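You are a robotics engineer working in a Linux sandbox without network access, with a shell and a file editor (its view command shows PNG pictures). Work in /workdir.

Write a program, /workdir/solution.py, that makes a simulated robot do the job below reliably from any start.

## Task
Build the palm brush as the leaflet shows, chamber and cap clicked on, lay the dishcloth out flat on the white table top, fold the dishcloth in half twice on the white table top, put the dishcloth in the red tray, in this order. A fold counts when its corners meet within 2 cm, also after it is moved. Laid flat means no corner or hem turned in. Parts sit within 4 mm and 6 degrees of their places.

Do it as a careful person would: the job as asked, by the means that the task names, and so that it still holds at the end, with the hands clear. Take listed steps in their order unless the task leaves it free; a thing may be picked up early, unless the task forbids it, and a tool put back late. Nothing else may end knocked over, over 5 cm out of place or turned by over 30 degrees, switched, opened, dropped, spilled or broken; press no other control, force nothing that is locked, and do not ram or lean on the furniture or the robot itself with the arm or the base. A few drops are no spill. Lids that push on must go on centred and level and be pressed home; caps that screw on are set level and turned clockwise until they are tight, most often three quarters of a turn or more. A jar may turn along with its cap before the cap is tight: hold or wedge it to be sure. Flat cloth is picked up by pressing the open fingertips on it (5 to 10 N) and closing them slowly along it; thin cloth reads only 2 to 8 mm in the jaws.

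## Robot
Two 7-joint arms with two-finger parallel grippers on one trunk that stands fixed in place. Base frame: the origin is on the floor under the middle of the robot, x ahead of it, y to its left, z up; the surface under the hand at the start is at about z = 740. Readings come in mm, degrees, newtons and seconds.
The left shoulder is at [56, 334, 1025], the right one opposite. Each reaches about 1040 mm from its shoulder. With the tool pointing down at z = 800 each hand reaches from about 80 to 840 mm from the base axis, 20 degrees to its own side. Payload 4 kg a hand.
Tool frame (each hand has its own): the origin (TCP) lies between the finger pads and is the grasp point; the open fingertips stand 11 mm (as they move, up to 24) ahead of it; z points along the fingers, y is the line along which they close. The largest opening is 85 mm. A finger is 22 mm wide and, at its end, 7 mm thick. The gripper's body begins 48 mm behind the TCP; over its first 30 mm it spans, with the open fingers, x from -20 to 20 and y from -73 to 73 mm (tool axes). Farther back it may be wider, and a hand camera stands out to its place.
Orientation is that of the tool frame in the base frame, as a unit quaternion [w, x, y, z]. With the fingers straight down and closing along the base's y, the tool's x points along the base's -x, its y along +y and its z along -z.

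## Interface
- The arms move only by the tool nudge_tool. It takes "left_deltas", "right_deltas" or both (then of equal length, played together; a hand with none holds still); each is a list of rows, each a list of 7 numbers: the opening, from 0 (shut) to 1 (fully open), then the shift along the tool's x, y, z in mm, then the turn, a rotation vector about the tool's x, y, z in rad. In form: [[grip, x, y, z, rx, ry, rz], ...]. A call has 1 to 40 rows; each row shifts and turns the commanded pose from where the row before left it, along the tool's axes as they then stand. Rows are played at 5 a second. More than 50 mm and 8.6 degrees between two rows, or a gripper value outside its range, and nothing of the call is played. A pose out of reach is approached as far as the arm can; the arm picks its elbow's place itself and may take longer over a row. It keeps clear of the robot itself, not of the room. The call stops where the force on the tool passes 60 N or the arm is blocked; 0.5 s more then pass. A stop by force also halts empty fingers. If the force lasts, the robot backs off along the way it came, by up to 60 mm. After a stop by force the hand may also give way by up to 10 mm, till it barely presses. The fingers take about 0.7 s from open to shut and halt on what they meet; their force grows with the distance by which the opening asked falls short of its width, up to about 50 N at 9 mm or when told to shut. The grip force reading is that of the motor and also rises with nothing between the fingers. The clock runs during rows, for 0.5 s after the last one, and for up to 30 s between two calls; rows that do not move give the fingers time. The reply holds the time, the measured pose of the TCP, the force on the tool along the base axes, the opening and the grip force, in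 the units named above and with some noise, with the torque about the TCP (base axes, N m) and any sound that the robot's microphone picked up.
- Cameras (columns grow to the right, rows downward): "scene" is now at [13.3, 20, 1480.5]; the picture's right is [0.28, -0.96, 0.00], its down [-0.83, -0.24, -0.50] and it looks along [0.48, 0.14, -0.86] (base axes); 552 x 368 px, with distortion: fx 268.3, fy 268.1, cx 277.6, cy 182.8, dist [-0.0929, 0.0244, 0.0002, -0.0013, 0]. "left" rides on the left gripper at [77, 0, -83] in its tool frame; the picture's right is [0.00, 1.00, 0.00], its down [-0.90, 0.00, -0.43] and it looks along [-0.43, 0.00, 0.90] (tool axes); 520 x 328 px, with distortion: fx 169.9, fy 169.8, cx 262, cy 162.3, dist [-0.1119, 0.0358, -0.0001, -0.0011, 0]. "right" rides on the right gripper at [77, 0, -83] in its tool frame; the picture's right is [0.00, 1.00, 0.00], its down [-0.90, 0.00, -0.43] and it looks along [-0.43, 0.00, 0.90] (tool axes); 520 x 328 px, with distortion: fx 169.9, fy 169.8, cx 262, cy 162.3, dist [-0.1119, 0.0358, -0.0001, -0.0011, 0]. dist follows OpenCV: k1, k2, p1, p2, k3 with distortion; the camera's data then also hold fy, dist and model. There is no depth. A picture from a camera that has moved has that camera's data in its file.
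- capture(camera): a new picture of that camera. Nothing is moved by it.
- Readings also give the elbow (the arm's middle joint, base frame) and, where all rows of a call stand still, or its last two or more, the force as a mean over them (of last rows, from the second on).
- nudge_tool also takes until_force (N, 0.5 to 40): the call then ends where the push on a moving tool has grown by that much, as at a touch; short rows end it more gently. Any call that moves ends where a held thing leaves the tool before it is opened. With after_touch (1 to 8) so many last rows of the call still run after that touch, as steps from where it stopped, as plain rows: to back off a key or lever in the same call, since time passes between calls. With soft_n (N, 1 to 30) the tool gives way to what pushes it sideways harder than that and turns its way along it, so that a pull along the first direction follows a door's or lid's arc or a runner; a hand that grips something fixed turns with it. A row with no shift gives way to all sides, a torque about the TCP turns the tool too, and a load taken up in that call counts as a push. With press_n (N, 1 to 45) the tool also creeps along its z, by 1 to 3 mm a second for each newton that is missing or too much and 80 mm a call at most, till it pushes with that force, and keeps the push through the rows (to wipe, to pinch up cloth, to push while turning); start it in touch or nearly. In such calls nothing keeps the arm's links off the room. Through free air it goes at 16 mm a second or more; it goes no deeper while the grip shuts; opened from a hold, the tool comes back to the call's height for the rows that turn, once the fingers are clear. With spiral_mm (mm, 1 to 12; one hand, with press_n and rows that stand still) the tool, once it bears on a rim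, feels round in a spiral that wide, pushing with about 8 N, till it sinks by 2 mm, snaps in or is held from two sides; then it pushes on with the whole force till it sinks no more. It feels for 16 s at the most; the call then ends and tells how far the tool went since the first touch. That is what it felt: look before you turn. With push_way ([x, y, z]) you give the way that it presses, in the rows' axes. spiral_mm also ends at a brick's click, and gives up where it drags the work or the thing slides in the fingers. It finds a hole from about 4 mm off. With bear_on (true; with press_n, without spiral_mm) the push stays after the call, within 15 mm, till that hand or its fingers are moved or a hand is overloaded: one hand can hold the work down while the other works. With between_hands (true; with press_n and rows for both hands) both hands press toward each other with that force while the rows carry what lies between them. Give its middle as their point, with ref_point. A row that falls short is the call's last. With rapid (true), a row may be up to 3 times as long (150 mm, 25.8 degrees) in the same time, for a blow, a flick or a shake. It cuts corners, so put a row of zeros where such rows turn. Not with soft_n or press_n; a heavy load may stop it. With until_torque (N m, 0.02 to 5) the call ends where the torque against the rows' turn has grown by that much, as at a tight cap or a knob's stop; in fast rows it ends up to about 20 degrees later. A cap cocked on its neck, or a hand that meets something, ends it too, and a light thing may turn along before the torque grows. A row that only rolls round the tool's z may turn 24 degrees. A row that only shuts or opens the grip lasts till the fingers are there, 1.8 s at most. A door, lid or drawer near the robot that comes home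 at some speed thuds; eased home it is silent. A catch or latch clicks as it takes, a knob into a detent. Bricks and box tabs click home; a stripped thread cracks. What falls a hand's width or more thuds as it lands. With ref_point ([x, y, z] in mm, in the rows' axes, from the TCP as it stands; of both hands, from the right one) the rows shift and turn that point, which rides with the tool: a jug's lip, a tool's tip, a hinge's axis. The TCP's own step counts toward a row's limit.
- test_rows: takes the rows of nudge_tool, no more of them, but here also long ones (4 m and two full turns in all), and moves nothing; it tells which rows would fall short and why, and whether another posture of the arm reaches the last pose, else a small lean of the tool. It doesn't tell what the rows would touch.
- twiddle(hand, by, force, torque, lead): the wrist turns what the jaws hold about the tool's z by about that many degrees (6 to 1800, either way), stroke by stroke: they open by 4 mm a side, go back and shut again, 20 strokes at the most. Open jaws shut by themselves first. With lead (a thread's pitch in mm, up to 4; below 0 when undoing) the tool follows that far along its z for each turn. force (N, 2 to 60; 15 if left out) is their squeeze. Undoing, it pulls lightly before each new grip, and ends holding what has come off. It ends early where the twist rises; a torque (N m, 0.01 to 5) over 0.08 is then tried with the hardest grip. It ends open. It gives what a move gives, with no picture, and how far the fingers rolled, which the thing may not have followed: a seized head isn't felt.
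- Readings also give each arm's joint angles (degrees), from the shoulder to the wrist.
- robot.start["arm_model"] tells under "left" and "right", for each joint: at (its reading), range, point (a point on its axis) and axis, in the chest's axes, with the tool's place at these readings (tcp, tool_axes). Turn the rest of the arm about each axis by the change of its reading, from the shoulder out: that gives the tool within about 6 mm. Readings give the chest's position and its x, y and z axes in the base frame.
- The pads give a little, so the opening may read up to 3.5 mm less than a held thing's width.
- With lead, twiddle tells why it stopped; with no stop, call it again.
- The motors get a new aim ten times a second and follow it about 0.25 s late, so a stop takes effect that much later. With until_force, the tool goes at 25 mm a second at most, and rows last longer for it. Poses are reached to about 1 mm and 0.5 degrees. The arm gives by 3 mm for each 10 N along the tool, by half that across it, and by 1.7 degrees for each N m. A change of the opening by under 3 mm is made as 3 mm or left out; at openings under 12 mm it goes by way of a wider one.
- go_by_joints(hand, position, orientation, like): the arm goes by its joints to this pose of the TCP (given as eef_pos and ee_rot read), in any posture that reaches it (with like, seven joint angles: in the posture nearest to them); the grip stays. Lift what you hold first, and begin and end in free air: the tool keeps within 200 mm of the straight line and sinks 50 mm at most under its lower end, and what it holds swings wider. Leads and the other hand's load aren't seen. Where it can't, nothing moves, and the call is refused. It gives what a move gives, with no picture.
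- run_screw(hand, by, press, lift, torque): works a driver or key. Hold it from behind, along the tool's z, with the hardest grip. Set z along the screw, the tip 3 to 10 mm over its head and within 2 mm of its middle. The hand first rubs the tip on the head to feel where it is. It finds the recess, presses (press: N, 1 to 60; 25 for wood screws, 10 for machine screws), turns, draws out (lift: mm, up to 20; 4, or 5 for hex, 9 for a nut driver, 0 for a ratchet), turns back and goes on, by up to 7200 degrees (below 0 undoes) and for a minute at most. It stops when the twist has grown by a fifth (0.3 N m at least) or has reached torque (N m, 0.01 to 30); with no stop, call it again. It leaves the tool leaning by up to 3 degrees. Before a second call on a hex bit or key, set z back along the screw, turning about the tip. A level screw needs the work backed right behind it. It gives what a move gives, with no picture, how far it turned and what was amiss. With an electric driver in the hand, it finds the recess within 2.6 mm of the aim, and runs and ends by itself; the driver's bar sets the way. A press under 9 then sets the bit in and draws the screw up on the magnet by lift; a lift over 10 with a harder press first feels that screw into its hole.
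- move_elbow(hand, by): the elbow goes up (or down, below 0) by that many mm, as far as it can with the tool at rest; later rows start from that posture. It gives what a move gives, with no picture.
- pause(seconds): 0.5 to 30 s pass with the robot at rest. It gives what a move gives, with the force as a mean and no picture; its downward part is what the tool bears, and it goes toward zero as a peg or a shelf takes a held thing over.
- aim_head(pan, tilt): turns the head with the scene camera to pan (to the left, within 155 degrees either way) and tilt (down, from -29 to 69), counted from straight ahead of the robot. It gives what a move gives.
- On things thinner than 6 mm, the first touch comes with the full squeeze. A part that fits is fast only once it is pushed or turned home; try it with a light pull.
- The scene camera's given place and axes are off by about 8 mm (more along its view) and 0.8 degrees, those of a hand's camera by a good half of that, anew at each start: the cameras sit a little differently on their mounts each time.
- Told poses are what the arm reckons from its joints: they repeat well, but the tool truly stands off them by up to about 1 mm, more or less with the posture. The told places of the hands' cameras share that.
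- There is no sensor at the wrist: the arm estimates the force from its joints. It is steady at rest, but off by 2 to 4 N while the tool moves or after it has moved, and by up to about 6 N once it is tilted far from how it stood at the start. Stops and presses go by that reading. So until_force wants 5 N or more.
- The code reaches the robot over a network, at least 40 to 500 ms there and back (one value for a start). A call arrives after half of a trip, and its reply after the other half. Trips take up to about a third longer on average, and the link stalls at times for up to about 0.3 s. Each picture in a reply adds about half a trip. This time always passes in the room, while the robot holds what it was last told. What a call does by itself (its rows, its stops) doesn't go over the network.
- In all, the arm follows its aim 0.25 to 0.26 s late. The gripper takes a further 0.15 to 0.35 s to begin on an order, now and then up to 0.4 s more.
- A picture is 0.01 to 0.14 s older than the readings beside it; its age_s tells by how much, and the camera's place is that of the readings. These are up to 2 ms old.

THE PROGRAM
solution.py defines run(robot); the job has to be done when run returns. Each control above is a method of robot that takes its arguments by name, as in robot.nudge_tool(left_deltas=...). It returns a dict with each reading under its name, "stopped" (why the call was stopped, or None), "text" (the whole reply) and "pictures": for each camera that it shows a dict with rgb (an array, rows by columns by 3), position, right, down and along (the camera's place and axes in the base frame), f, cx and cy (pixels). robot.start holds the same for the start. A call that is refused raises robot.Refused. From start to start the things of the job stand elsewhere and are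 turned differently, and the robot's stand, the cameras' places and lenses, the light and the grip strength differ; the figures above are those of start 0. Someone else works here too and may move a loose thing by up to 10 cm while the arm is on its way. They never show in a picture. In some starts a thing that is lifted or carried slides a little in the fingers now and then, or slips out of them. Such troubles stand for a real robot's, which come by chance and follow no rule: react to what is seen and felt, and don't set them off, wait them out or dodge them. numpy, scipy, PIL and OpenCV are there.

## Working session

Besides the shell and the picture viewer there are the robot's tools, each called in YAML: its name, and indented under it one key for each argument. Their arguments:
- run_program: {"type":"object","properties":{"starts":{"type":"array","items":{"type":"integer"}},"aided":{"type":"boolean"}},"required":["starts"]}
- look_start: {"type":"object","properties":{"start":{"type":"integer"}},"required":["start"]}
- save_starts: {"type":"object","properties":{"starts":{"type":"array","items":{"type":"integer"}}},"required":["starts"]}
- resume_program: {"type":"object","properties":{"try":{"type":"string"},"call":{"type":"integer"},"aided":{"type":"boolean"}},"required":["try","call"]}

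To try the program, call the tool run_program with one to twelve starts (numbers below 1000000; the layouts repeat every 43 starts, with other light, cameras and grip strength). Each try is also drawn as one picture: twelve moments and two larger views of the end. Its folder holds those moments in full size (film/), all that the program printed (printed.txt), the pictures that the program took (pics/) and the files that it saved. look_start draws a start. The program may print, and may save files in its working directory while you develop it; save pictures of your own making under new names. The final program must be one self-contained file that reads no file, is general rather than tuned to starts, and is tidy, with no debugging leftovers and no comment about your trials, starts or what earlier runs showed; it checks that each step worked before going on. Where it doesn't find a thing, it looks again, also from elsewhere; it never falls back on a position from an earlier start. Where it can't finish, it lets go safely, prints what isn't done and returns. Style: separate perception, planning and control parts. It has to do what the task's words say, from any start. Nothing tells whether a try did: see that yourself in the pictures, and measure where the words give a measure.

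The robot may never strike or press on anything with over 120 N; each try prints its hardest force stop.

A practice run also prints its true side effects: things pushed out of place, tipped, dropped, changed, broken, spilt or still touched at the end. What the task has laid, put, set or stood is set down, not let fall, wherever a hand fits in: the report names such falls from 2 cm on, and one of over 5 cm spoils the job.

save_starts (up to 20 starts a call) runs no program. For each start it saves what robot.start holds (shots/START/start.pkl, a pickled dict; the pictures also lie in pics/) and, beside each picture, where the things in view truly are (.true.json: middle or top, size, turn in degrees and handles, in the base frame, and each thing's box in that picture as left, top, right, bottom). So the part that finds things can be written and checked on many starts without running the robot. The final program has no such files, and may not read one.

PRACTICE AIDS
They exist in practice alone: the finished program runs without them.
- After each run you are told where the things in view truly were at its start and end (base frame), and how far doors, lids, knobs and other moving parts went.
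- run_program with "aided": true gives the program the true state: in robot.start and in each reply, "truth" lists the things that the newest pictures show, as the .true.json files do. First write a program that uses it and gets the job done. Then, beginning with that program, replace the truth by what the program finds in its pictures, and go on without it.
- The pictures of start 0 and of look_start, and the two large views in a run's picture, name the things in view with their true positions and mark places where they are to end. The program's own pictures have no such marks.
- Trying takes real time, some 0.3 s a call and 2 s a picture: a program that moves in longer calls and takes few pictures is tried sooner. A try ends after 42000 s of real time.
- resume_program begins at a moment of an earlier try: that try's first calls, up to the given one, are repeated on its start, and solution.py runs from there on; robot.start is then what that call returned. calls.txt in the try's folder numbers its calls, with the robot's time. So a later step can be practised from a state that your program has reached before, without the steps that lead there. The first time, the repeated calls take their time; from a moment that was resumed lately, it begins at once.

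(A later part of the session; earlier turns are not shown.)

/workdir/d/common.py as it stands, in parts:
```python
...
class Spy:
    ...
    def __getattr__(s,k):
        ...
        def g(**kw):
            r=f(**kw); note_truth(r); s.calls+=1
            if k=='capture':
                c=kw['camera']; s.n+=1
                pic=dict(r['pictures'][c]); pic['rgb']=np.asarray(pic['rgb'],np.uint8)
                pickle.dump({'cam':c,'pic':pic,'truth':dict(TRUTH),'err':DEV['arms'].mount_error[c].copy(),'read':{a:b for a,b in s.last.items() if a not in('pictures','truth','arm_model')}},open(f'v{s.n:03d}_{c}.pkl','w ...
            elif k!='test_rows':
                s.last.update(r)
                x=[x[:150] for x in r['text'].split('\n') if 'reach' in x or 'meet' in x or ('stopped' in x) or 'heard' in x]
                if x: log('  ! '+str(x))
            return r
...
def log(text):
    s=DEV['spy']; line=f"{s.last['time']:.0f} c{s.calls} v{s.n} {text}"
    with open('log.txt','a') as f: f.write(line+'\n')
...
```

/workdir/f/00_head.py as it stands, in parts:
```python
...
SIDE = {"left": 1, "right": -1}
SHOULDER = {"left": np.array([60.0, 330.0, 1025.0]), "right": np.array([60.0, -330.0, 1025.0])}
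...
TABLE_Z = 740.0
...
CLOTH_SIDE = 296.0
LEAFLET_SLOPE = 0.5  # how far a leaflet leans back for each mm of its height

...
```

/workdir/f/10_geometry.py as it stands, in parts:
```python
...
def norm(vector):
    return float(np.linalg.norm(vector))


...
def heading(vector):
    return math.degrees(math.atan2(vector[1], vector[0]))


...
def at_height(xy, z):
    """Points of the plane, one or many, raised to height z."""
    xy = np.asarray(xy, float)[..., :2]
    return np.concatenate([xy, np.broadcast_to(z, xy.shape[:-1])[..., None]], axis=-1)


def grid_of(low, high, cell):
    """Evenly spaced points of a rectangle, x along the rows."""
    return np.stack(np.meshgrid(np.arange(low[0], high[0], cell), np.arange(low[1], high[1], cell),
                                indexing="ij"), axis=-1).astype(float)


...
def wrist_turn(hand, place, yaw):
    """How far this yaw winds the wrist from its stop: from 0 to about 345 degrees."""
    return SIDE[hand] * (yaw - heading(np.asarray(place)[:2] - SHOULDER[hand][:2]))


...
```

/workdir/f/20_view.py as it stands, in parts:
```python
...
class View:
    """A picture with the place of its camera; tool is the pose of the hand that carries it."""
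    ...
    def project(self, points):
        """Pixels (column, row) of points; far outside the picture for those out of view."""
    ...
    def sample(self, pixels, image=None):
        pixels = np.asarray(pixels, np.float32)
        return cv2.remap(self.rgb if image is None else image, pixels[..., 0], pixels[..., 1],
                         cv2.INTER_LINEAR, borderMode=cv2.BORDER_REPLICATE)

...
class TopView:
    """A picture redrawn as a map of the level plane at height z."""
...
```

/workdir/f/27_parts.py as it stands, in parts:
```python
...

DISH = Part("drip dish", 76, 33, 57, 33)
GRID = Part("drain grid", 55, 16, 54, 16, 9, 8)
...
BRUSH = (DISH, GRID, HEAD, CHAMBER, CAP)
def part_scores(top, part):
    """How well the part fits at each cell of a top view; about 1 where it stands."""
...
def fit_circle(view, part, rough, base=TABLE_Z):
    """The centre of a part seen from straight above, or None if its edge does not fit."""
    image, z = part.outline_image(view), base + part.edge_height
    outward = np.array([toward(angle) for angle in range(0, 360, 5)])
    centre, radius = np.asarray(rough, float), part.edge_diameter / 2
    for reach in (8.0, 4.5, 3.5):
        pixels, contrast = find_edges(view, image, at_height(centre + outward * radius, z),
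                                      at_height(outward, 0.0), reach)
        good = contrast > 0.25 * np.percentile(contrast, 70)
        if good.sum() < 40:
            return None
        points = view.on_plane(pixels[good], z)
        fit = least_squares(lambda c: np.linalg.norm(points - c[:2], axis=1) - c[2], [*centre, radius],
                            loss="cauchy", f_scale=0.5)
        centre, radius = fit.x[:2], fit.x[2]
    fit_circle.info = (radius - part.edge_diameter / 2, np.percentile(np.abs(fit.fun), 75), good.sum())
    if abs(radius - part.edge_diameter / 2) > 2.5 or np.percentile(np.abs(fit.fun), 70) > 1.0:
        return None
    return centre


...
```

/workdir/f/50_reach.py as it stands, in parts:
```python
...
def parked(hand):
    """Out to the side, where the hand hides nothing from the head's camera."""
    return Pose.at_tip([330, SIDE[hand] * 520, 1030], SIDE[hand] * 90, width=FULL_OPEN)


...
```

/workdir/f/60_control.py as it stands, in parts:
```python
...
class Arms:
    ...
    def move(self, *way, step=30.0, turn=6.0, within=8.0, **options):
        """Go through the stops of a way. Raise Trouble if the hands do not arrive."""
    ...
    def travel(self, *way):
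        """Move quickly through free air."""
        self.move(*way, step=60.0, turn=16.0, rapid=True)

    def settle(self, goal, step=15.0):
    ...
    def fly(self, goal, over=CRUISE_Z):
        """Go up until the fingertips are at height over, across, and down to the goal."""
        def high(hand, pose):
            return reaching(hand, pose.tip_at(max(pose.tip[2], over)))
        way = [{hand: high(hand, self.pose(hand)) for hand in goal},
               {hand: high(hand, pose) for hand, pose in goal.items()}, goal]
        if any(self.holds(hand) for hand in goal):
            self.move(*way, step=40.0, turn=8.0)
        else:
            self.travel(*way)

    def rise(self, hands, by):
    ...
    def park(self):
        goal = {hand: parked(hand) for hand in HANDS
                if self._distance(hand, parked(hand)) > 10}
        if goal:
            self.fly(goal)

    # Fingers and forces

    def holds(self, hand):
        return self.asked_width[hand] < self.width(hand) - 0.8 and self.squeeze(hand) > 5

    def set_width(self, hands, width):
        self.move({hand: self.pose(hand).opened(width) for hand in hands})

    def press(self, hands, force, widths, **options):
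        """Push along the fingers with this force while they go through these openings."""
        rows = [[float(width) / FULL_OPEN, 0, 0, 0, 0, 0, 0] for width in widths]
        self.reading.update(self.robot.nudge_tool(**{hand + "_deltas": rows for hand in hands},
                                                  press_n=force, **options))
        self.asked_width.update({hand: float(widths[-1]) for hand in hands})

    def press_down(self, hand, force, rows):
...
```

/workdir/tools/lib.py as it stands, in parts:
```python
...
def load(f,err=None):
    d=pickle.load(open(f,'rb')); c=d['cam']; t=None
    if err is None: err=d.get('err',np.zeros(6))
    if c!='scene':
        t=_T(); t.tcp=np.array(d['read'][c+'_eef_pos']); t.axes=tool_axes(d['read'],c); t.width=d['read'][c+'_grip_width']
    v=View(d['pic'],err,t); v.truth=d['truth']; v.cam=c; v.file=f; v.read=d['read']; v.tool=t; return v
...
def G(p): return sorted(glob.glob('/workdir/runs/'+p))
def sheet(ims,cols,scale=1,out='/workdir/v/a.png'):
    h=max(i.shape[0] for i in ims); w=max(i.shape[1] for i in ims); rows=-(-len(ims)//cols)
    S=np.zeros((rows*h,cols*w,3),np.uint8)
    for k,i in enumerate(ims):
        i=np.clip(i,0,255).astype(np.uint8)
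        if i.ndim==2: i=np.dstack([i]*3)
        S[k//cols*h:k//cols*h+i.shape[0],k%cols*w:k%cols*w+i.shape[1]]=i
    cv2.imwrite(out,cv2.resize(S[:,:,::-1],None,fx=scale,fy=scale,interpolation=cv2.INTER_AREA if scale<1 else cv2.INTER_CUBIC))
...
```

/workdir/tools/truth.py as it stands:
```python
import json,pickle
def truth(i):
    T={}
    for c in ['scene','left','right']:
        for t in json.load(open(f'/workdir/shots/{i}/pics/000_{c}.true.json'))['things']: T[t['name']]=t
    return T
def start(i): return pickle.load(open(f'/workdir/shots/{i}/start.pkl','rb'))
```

```bash
cd /workdir
python - <<'E'
s=open('f/60_control.py').read()
s=s.replace('''        self.move(*way, step=60.0, turn=16.0, rapid=True)
''','''        self.move(*way, step=46.0, turn=8.0)
''')
s=s.replace('''        if any(self.holds(hand) for hand in goal):
            self.move(*way, step=40.0, turn=8.0)
        else:
            self.travel(*way)
''','''        self.travel(*way)
''')
s=s.replace('''        if goal:
            self.fly(goal)
''','''        if goal:
            self.fly(goal)
        for hand in goal:
            if abs(self.reading[hand + "_joint angles"][2]) > 30:
                self.straighten(hand)

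    def straighten(self, hand):
        """Bring the elbow back above the line from shoulder to wrist; for a hand in free air."""
        pose = self.pose(hand)
        bearing = heading(pose.tcp[:2] - SHOULDER[hand][:2])
        joints = [-SIDE[hand] * bearing, 20, 0, 90, 0, 70, 180 - wrist_turn(hand, pose.tcp, pose.yaw)]
        x, y, z, w = Rotation.from_matrix(pose.axes).as_quat()
        try:
            self.reading.update(self.robot.go_by_joints(hand=hand, position=pose.tcp.tolist(),
                                                        orientation=[w, x, y, z], like=joints))
        except self.robot.Refused:
            pass
''')
open('f/60_control.py','w').write(s)
s=open('f/50_reach.py').read()
s=s.replace("[330, SIDE[hand] * 520, 1030], SIDE[hand] * 90","[390, SIDE[hand] * 600, 1030], SIDE[hand] * 150")
open('f/50_reach.py','w').write(s)
s=open('f/27_parts.py').read()
s=s.replace("for reach in (8.0, 4.5, 3.5):","for reach in (3.5, 3.0, 2.5) if part is DISH else (7.0, 4.0, 3.0):").replace('76, 33, 57, 33','76, 33, 58, 33')
s=s.replace('''    centre, radius = np.asarray(rough, float), part.edge_diameter / 2
''','''    centre, radius = np.asarray(rough, float), part.edge_diameter / 2 + 1
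''')
open('f/27_parts.py','w').write(s)
s=open('d/common.py').read()
s=s.replace("            elif k!='test_rows':\n","            elif k!='test_rows':\n                if k=='go_by_joints': log('  by joints '+str(s.last[kw['hand']+'_joint angles']))\n")
open('d/common.py','w').write(s)
E
./mk brush
```

```text
(no output)
```

run_program:
  starts: [5,9]
  aided: true

```text
start 5: the program ran to its end; ended at 224 s after 151 calls; force stops 0; side effects: none; picture: runs/061_start5/film.png
truly, at the start (base frame, mm): drip dish middle [553.0, 116.0, 756.0], turned -101.0 degrees; drain grid middle [591.0, 211.0, 748.0], turned -179.0 degrees; bristle head middle [672.0, 175.0, 758.0], turned -65.0 degrees; soap chamber middle [583.0, 7.0, 759.0], turned 68.0 degrees; push cap middle [537.0, 334.0, 750.0], turned -26.0 degrees; dishcloth middle [536.0, -182.0, 761.0], its own corners [[492.0, -155.0, 741.0], [514.0, -251.0, 744.0], [612.0, -216.0, 741.0], [598.0, -61.0, 754.0]], 26% lying open; white table top top [610.0, 250.0, 740.0], turned 90.0 degrees; set tray top [354.0, 182.0, 744.0], turned -86.0 degrees; sandal soap middle [455.0, 415.0, 749.0], turned -81.0 degrees; rose soap middle [370.0, 415.0, 749.0], turned -95.0 degrees; sampler box right back ear middle [511.0, 514.0, 741.0], turned to 0.0 degrees (shut 90.0, open 0.0); sampler box right side middle [422.0, 514.0, 741.0], turned to -0.0 degrees (shut 90.0, open 0.0); sampler box right lid wing middle [598.0, 525.0, 741.0], turned to 0.0 degrees (shut 90.0, open 0.0); sampler box right front ear middle [332.0, 514.0, 741.0], turned to -0.0 degrees (shut 90.0, open 0.0); sampler box back wall middle [512.0, 620.0, 741.0], turned to -0.0 degrees (shut 90.0, open 0.0); red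 tray middle [354.0, 182.0, 754.0], turned -86.0 degrees
truly, at the end (base frame, mm): drip dish middle [554.0, 116.0, 756.0], turned -101.0 degrees; bristle head middle [555.0, 114.0, 782.0], turned 30.0 degrees; soap chamber middle [555.0, 114.0, 812.0], turned 81.0 degrees; push cap middle [555.0, 114.0, 835.0], turned -50.0 degrees; dishcloth middle [536.0, -182.0, 761.0], its own corners [[492.0, -155.0, 741.0], [514.0, -251.0, 744.0], [612.0, -216.0, 741.0], [598.0, -61.0, 754.0]], 26% lying open; white table top top [610.0, 250.0, 740.0], turned 90.0 degrees; set tray top [354.0, 182.0, 744.0], turned -86.0 degrees; sampler box middle [422.0, 620.0, 741.0], turned -90.0 degrees; sampler box front wall middle [333.0, 620.0, 741.0], turned to -0.0 degrees (shut 90.0, open 0.0); sampler box wall top middle [305.0, 620.0, 741.0], turned to -0.0 degrees (shut 90.0, open 0.0); sampler box right side middle [422.0, 514.0, 741.0], turned to -0.0 degrees (shut 90.0, open 0.0); sampler box right front ear middle [332.0, 514.0, 741.0], turned to -0.0 degrees (shut 90.0, open 0.0); sampler box inner wall middle [278.0, 620.0, 741.0], turned to -0.0 degrees (shut 90.0, open 0.0); sampler box back wall middle [512.0, 620.0, 741.0], turned to -0.0 degrees (shut 90.0, open 0.0); sampler box left side middle [422.0, 726.0, 741.0], turned to -0.0 degrees (shut 90.0, open 0.0); sampler box left front ear middle [332.0, 726.0, 741.0], turned to -0.0 degrees (shut 90.0, open 0.0)
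truly, parts that move: sampler box right back ear turns from 90 (shut) to 0 (open) degrees: 0 at the start, 0 to 0 on the way, 0 at the end; sampler box right side turns from 90 (shut) to 0 (open) degrees: -0 at the start, -0 to -0 on the way, -0 at the end; sampler box right lid wing turns from 90 (shut) to 0 (open) degrees: 0 at the start, 0 to 0 on the way, 0 at the end; sampler box right front ear turns from 90 (shut) to 0 (open) degrees: -0 at the start, -0 to -0 on the way, -0 at the end; sampler box back wall turns from 90 (shut) to 0 (open) degrees: -0 at the start, -0 to -0 on the way, -0 at the end; sampler box front wall turns from 90 (shut) to 0 (open) degrees: -0 at the start, -0 to -0 on the way, -0 at the end; sampler box wall top turns from 90 (shut) to 0 (open) degrees: -0 at the start, -0 to -0 on the way, -0 at the end; sampler box inner wall turns from 90 (shut) to 0 (open) degrees: -0 at the start, -0 to -0 on the way, -0 at the end

start 9: the program ran to its end; ended at 272 s after 172 calls; force stops 0; side effects: none; picture: runs/061_start9/film.png
truly, at the start (base frame, mm): drip dish middle [614.0, -40.0, 756.0], turned 76.0 degrees; drain grid middle [642.0, 222.0, 748.0], turned 97.0 degrees; bristle head middle [611.0, 124.0, 758.0], turned 105.0 degrees; soap chamber middle [739.0, 132.0, 759.0], turned -103.0 degrees; push cap middle [746.0, 49.0, 750.0], turned 151.0 degrees; dishcloth middle [647.0, -297.0, 758.0], its own corners [[606.0, -280.0, 741.0], [617.0, -375.0, 741.0], [792.0, -356.0, 742.0], [681.0, -155.0, 741.0]], 39% lying open; white table top top [660.0, 150.0, 740.0], turned 90.0 degrees; set tray top [396.0, 110.0, 744.0], turned -90.0 degrees; sandal soap middle [505.0, 315.0, 749.0], turned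 -81.0 degrees; rose soap middle [420.0, 315.0, 749.0], turned -95.0 degrees; red tray middle [396.0, 110.0, 754.0], turned -90.0 degrees; sampler box right side middle [472.0, 414.0, 741.0], turned to -0.0 degrees (shut 90.0, open 0.0); sampler box right back ear middle [561.0, 414.0, 741.0], turned to 0.0 degrees (shut 90.0, open 0.0); sampler box right front ear middle [382.0, 414.0, 741.0], turned to -0.0 degrees (shut 90.0, open 0.0); sampler box right lid wing middle [648.0, 425.0, 741.0], turned to 0.0 degrees (shut 90.0, open 0.0); sampler box middle [472.0, 520.0, 741.0], turned -90.0 degrees
truly, at the end (base frame, mm): drip dish middle [616.0, -39.0, 756.0], turned 75.0 degrees; drain grid middle [615.0, -40.0, 756.0], turned 69.0 degrees; bristle head middle [618.0, -38.0, 782.0], turned 82.0 degrees; soap chamber middle [618.0, -38.0, 812.0], turned -113.0 degrees; push cap middle [746.0, 49.0, 750.0], turned 151.0 degrees; dishcloth middle [647.0, -297.0, 758.0], its own corners [[606.0, -280.0, 741.0], [617.0, -375.0, 741.0], [792.0, -356.0, 742.0], [681.0, -155.0, 741.0]], 39% lying open; white table top top [660.0, 150.0, 740.0], turned 90.0 degrees; set tray top [396.0, 110.0, 744.0], turned -90.0 degrees; sampler box left front ear middle [382.0, 626.0, 741.0], turned to -0.0 degrees (shut 90.0, open 0.0); sampler box front wall middle [383.0, 520.0, 741.0], turned to -0.0 degrees (shut 90.0, open 0.0); sampler box left side middle [472.0, 626.0, 741.0], turned to -0.0 degrees (shut 90.0, open 0.0); sampler box wall top middle [355.0, 520.0, 741.0], turned to -0.0 degrees (shut 90.0, open 0.0); lemon soap middle [380.0, 725.0, 749.0], turned -102.0 degrees; sampler box inner wall middle [327.0, 520.0, 741.0], turned to -0.0 degrees (shut 90.0, open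 0.0); sampler box middle [472.0, 520.0, 741.0], turned -90.0 degrees; neem soap middle [465.0, 725.0, 749.0], turned -88.0 degrees
truly, parts that move: sampler box right side turns from 90 (shut) to 0 (open) degrees: -0 at the start, -0 to -0 on the way, -0 at the end; sampler box right back ear turns from 90 (shut) to 0 (open) degrees: 0 at the start, 0 to 0 on the way, 0 at the end; sampler box right front ear turns from 90 (shut) to 0 (open) degrees: -0 at the start, -0 to -0 on the way, -0 at the end; sampler box right lid wing turns from 90 (shut) to 0 (open) degrees: 0 at the start, 0 to 0 on the way, 0 at the end; sampler box left front ear turns from 90 (shut) to 0 (open) degrees: -0 at the start, -0 to -0 on the way, -0 at the end; sampler box front wall turns from 90 (shut) to 0 (open) degrees: -0 at the start, -0 to -0 on the way, -0 at the end; sampler box left side turns from 90 (shut) to 0 (open) degrees: -0 at the start, -0 to -0 on the way, -0 at the end; sampler box wall top turns from 90 (shut) to 0 (open) degrees: -0 at the start, -0 to -0 on the way, -0 at the end
```

```bash
cd /workdir && cut -c1-170 runs/061_start5/log.txt | head -60; echo; cut -c1-170 runs/061_start9/log.txt | head -60
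```

```text
5 c2 v0   by joints [-67.2, 21.3, -39.6, 86.6, 13.7, 77.0, 56.6]
50 c25 v12 {'left': array([ 0.5,  3.5, -2.9, -0.7,  0.1,  0.1]), 'right': array([-1.7, -1.9,  8.2, -0.1,  0.5, -0.1]), 'scene': array([ 1.1,  6.9, -4.6,  0. ,  0. ,  0. ]
55 c30 v16     left drain grid err [ 0.7 -0.8] fit [ 0.4  0.2 72. ] lean 0
55 c30 v16     pick lean 0 turn 135 clear 24
65 c38 v17     left drip dish err [ 0.5 -0.5] fit [-0.9  0.2 72. ] lean 0
71 c42 v17   set down 0.4 high
76 c46 v18     left drain grid err [ 0.2 -0.6] fit [ 1.3  0.4 72. ] lean 0
76 c46 v18   off by [-0.3 -0.1]
76 c46 v18 The drain grid is in place.
84 c52 v22     left bristle head err [ 1.  -0.3] fit [-0.1  0.1 72. ] lean 0
84 c52 v22     pick lean 0 turn 45 clear 22
98 c61 v23     left drip dish err [ 0.7 -0.7] fit [-1.1  0.1 72. ] lean 0
104 c64 v23   set down 0.6 high
108 c68 v24     left bristle head err [ 0.4 -0.7] fit [-0.2  0.1 72. ] lean 0
108 c68 v24   off by [ 0.7 -1. ]
108 c68 v24 The bristle head is in place.
117 c74 v28 fit the soap chamber: the soap chamber is not where it was seen
126 c80 v32     left soap chamber err [ 0.5 -0.5] fit [ 0.2  0.1 72. ] lean 0
126 c80 v32     pick lean 0 turn 150 clear 40
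136 c87 v32   ! ['stopped in row 3 (left hand): the held thing left the tool; the commanded pose is now the measured one']
139 c90 v33     left bristle head err [ 0.5 -0.4] fit [ 0.1  0.2 72. ] lean 0
139 c90 v33 fit the soap chamber: the soap chamber slipped out of the fingers
150 c98 v37     left soap chamber err [ 0.8 -0. ] fit [ 0.   0.1 72. ] lean 0
150 c98 v37     pick lean 0 turn 150 clear 40
160 c106 v38     left bristle head err [ 0.4 -0.5] fit [ 0.1  0.1 72. ] lean 0
166 c110 v38   set down 1.5 high
174 c115 v38   push 8 [ 0.  -0.3  1.4] [-0.9  0.2  8.4]
176 c116 v38   push 20 [ 0.7 -0.4  1.3] [-2.7  0.1 19.2]
178 c117 v38   push 30 [ 1.1 -0.6  1.1] [-5.6  1.6 30.5]
180 c118 v38   ! ['heard: snap']
180 c118 v38   push 38 [ 1.8 -1.  -0.1] [-6.   3.4 38.1]
183 c121 v39     left soap chamber err [ 1.1 -0.3] fit [ 0.3  0.1 72. ] lean 0
183 c121 v39   off by [-0.3  0.2]
183 c121 v39 The soap chamber is in place.
190 c127 v43     left push cap err [ 0.8 -1. ] fit [ 0.3  0.1 72. ] lean 0
190 c127 v43     pick lean 0 turn 150 clear 40
201 c136 v44     left soap chamber err [0.8 0. ] fit [-0.   0.1 72. ] lean 0
206 c139 v44   set down 1.6 high
215 c145 v44   push 8 [-0.1 -0.1  1.5] [ 0.  -0.4  8.1]
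217 c146 v44   ! ['heard: snap']
217 c146 v44   push 20 [ 0.6 -0.5  0.3] [-1.9  1.  20.2]
219 c149 v45     left push cap err [ 0.7 -0.1] fit [ 0.8  0.1 72. ] lean 0
219 c149 v45   off by [ 1.9 -1.1]
219 c149 v45 The push cap is in place.
223 c151 v46 [([554.0, 116.0, 756.0], 0), ([553.0, 115.0, 756.0], 0), ([555.0, 114.0, 782.0], 0), ([555.0, 114.0, 812.0], 0), ([555.0, 114.0, 835.0], 0)]

50 c24 v11   by joints [-68.7, 21.8, -42.6, 85.8, 15.1, 78.3, 55.1]
52 c25 v12 {'left': array([-0. ,  5.6,  7.8, -0.2,  0.3,  0.1]), 'right': array([-5.2, -0.3,  1.9, -0.2,  0.6,  0.1]), 'scene': array([-6.1,  4.5, -3. ,  0. ,  0. ,  0. ]
58 c30 v16     left drain grid err [-0.2  0.4] fit [ 0.5  0.2 72. ] lean 0
58 c30 v16     pick lean 0 turn 149 clear 21
70 c39 v17     left drip dish err [0.2 0.1] fit [-0.7  0.2 71. ] lean 0
76 c42 v17   set down 1.0 high
81 c46 v18     left drain grid err [ 1.1 -0.9] fit [ 2.5  0.8 72. ] lean 0
81 c46 v18   off by [-0.1 -1. ]
81 c46 v18 The drain grid is in place.
90 c52 v22     left bristle head err [ 0.4 -0. ] fit [-0.   0.1 72. ] lean 0
90 c52 v22     pick lean 0 turn 149 clear 40
98 c58 v22 fit the bristle head: the fingers missed the bristle head
110 c66 v26     left bristle head err [0.1 0.4] fit [-0.   0.1 72. ] lean 0
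110 c66 v26     pick lean 0 turn 149 clear 37
120 c74 v26   ! ['stopped in row 1 (left hand): the held thing left the tool; the commanded pose is now the measured one']
120 c74 v26 fit the bristle head: a move ended early (stopped in row 1 (left hand): the held thing left the tool; the commanded pose is now the measured one)
131 c82 v30     left bristle head err [0.2 0.3] fit [ 0.1  0.1 72. ] lean 0
131 c82 v30     pick lean 0 turn 149 clear 25
141 c90 v30   ! ['stopped in row 1 (left hand): the held thing left the tool; the commanded pose is now the measured one']
141 c90 v30 fit the bristle head: a move ended early (stopped in row 1 (left hand): the held thing left the tool; the commanded pose is now the measured one)
151 c98 v34     left bristle head err [0.  0.2] fit [ 0.   0.1 72. ] lean 0
151 c98 v34     pick lean 0 turn 149 clear 25
163 c106 v35     left drip dish err [-0.1 -0.1] fit [-1.   0.1 72. ] lean 0
169 c110 v35   set down 0.5 high
174 c114 v36     left bristle head err [0.4 0.3] fit [ 0.1  0.2 72. ] lean 0
174 c114 v36   off by [0.5 0.4]
174 c114 v36 The bristle head is in place.
184 c120 v40     left soap chamber err [0.1 0.4] fit [ 0.2  0.1 72. ] lean 0
184 c120 v40     pick lean 0 turn 149 clear 18
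196 c129 v41     left bristle head err [-0.1  0.2] fit [ 0.1  0.2 72. ] lean 0
202 c133 v41   set down 1.0 high
218 c140 v41   push 8 [0.9 0.3 1.4] [-1.4 -1.2  8.7]
220 c141 v41   push 20 [1.1 0.5 1.2] [-3.6 -2.3 20.6]
222 c142 v41   push 30 [3.3 2.2 0.4] [-3.5 -3.5 29.3]
224 c143 v41   ! ['heard: snap', 'stopped in row 4 (right hand): the held thing left the tool; the commanded pose is now the measured one']
224 c143 v41   push 38 [3.6 1.7 0.3] [-0.2 -1.2  4.2]
226 c146 v42     right soap chamber err [1.2 0.1] fit [ 0.1  0.1 72. ] lean 0
226 c146 v42   off by [5.3 2. ]
226 c146 v42 fit the soap chamber: the soap chamber sits off centre
236 c152 v46 fit the soap chamber: the soap chamber is not where it was seen
247 c158 v50 fit the soap chamber: the soap chamber is not where it was seen
257 c164 v54 fit the soap chamber: the soap chamber is not where it was seen
267 c170 v58 fit the soap chamber: the soap chamber is not where it was seen
267 c170 v58 FAILED could not fit the soap chamber
272 c172 v59 [([616.0, -39.0, 756.0], 0), ([615.0, -40.0, 756.0], 0), ([618.0, -38.0, 782.0], 0), ([618.0, -38.0, 812.0], 0), ([746.0, 49.0, 750.0], 0)]
```

```bash
cd /workdir && cat > /tmp/a.py <<'E'
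exec(open('/workdir/tools/lib.py').read())
for r,n,ks in (('061_start9','bristle head',(22,23,26,27,30,31,34,35)),('061_start5','soap chamber',(25,28,32,33,34,37,38))):
    for k in ks:
        v=load(G(f'{r}/v{k:03d}*')[0]); t=v.truth[n]; print(r,k,v.cam,t['centre'],t['tilt'],t['yaw'],v.read['left_eef_pos'],v.read['left_grip_width'],v.read['left_grasp_force'])
E
python /tmp/a.py; sed -n '54,60p;71,76p' runs/061_start9/calls.txt | cut -c1-220
```

```text
061_start9 22 left [611.0, 124.0, 758.0] 0 105.0 [555.2, 175.4, 820.1] 77.2 0.2
061_start9 23 scene [579.0, 185.0, 758.0] 0 105.0 [392.3, 600.2, 1043.1] 85.2 0.1
061_start9 26 left [579.0, 185.0, 758.0] 0 105.0 [518.7, 233.2, 818.5] 75.1 0.1
061_start9 27 scene [565.0, 199.0, 758.0] 0 102.0 [390.6, 600.6, 1041.5] 84.5 0.1
061_start9 30 left [565.0, 199.0, 758.0] 0 102.0 [508.5, 246.2, 818.5] 76.3 0.1
061_start9 31 scene [565.0, 201.0, 758.0] 0 102.0 [390.3, 600.5, 1039.9] 84.0 0.0
061_start9 34 left [565.0, 201.0, 758.0] 0 102.0 [511.4, 249.7, 818.4] 76.0 0.0
061_start9 35 left [576.0, 26.0, 825.0] 0 82.0 [575.7, 25.7, 846.4] 52.8 41.1
061_start5 25 scene [583.0, 7.0, 759.0] 0 68.0 [390.2, 599.8, 1040.4] 85.2 0.0
061_start5 28 left [583.0, 7.0, 759.0] 0 68.0 [767.7, 250.5, 820.1] 70.0 0.0
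061_start5 32 left [583.0, 7.0, 759.0] 0 68.0 [563.1, 78.2, 819.7] 70.3 0.0
061_start5 33 left [578.0, 2.0, 759.0] 0 72.0 [504.6, 174.6, 859.8] 38.4 0.0
061_start5 34 scene [578.0, 2.0, 759.0] 0 72.0 [391.1, 601.0, 1040.2] 85.2 0.1
061_start5 37 left [578.0, 2.0, 759.0] 0 72.0 [557.2, 72.8, 822.1] 70.3 0.2
061_start5 38 left [503.0, 176.0, 835.0] 1 81.0 [504.6, 174.9, 859.7] 46.4 31.5
54 94.3 s nudge_tool
55 95.1 s nudge_tool
56 96.0 s nudge_tool
57 97.4 s nudge_tool
58 98.3 s nudge_tool
59 99.8 s nudge_tool
60 101.0 s nudge_tool
71 117.3 s nudge_tool
72 118.2 s nudge_tool
73 119.5 s nudge_tool
74 120.3 s nudge_tool
75 121.4 s nudge_tool
76 122.7 s nudge_tool
```

```bash
cd /workdir && cat > /tmp/a.py <<'E'
exec(open('/workdir/tools/lib.py').read())
exec(open('/workdir/tools/truth.py').read())
V=[load(f) for f in G('058_*/*over*')+G('061_*/v025*')]
for i in range(43):
    v=View(start(i)['pictures']['scene'],np.zeros(6)); v.truth=truth(i); v.file=str(i); V.append(v)
for p in BRUSH:
    T=[];F=[]
    for v in V:
        top=TopView(v,740+(p.height if p is DISH else .6*p.height),(200,-580),(900,580),2.5); s=part_scores(top,p)*(top.places[...,0]<840)
        d=np.linalg.norm(top.places-v.truth[p.name]['centre'][:2],axis=-1); T.append(s[d<25].max()); s[d<50]=0; k=np.unravel_index(s.argmax(),s.shape); F.append((round(float(s.max()),2),top.places[k].tolist(),v.file[-22:-14] or v.file))
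    print(p.name,np.array(T[:10]),np.sort(T[10:])[:14]); print('    ',sorted(F)[::-1][:6])
E
python /tmp/a.py
```

```text
drip dish [ 1.08  0.75  0.75  1.2   0.91  0.92  1.08  0.91 -0.02  0.84] [0.51 0.6  0.65 0.66 0.68 0.7  0.7  0.71 0.76 0.8  0.8  0.81 0.89 0.89]
     [(0.56, [837.5, -480.0], '34'), (0.55, [807.5, -492.5], '21'), (0.52, [800.0, -520.0], '26'), (0.48, [767.5, -482.5], '13'), (0.46, [832.5, -385.0], '30'), (0.46, [807.5, -425.0], '8')]
drain grid [1.   0.98 1.   1.   0.99 1.   1.   0.99 0.   1.  ] [0.75 0.96 0.96 0.97 0.98 0.98 0.98 0.98 0.99 0.99 0.99 0.99 0.99 0.99]
     [(0.73, [760.0, 380.0], '9'), (0.7, [742.5, 450.0], '40'), (0.69, [200.0, -307.5], '16'), (0.68, [200.0, 577.5], '28'), (0.66, [765.0, -470.0], '26'), (0.66, [200.0, 465.0], '30')]
bristle head [1.   0.99 1.   0.99 0.99 1.   0.99 0.99 1.   0.99] [0.96 0.98 0.98 0.98 0.99 0.99 0.99 0.99 0.99 0.99 0.99 0.99 0.99 0.99]
     [(0.97, [782.5, 577.5], '15'), (0.96, [815.0, 577.5], '18'), (0.96, [797.5, 577.5], 't8/v001_'), (0.96, [797.5, 577.5], '8'), (0.93, [815.0, 577.5], 't5/v001_'), (0.93, [800.0, 577.5], '7')]
soap chamber [0.83 0.91 0.98 0.94 0.91 0.95 0.99 0.88 0.94 0.88] [0.78 0.83 0.83 0.83 0.83 0.84 0.84 0.85 0.85 0.86 0.86 0.87 0.87 0.87]
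     [(0.96, [837.5, 222.5], '_start5/'), (0.96, [835.0, -35.0], '22'), (0.96, [825.0, -65.0], '7'), (0.9, [825.0, -65.0], 't7/v001_'), (0.84, [837.5, 220.0], '5'), (0.82, [722.5, 452.5], '32')]
push cap [1.   0.98 0.89 1.   0.99 0.94 1.   0.96 1.   0.94] [0.92 0.93 0.94 0.94 0.95 0.95 0.95 0.95 0.95 0.96 0.97 0.97 0.97 0.97]
     [(0.47, [512.5, 422.5], '32'), (0.46, [542.5, 367.5], '17'), (0.4, [452.5, 395.0], '5'), (0.39, [542.5, 357.5], 't6/v001_'), (0.39, [495.0, 347.5], '37'), (0.37, [542.5, 357.5], '6')]
```

```bash
cd /workdir && cat >> f/27_parts.py <<'E'


def find_leaflets(view):
    """Columns (x, y, top) under the leaflets, whose paper is a little warmer than the table."""
    top = TopView(view, TABLE_Z, (640, -480), (1010, 760), 6.0)
    warmth = cv2.GaussianBlur(top.red - top.blue, (0, 0), 0.8)
    paper = (warmth > 0.03) & (warmth < 0.2) & (top.light > -0.55) & top.seen
    wide = cv2.blur(paper.astype(np.float32), (23, 3), borderType=cv2.BORDER_CONSTANT) > 0.55
    wide = cv2.dilate(wide.astype(np.uint8), np.ones((1, 9), np.uint8))
    depth = np.cumsum(np.maximum.accumulate(wide, axis=0), axis=0, dtype=float) * top.cell
    heights = TABLE_Z + np.minimum(depth / LEAFLET_SLOPE, LEAFLET_HEIGHT)
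    return at_height(top.places, heights)[depth > 0]
E
sed -i 's/^LEAFLET_SLOPE/LEAFLET_HEIGHT = 265.0\nLEAFLET_SLOPE/' f/00_head.py
cat > /tmp/a.py <<'E'
exec(open('/workdir/tools/lib.py').read())
exec(open('/workdir/tools/truth.py').read())
V=[load(f) for f in G('058_*/*over*')+G('061_*/v025*')]
for i in (12,15,22,32,36,42,3,17):
    v=View(start(i)['pictures']['scene'],np.zeros(6)); v.truth=truth(i); v.file=str(i); V.append(v)
ims=[]
for v in V:
    g=grid_of((500,-600),(1010,760),3.); im=v.sample(v.project(at_height(g,740))).copy()
    for x,y,z in find_leaflets(v):
        if z<765: cv2.circle(im,(int((y+600)/3),int((x-500)/3)),1,(0,255,0),-1)
    ims.append(im[::-1,::-1])
sheet(ims,3,1.3)
E
python /tmp/a.py
```

```text
(no output)
```

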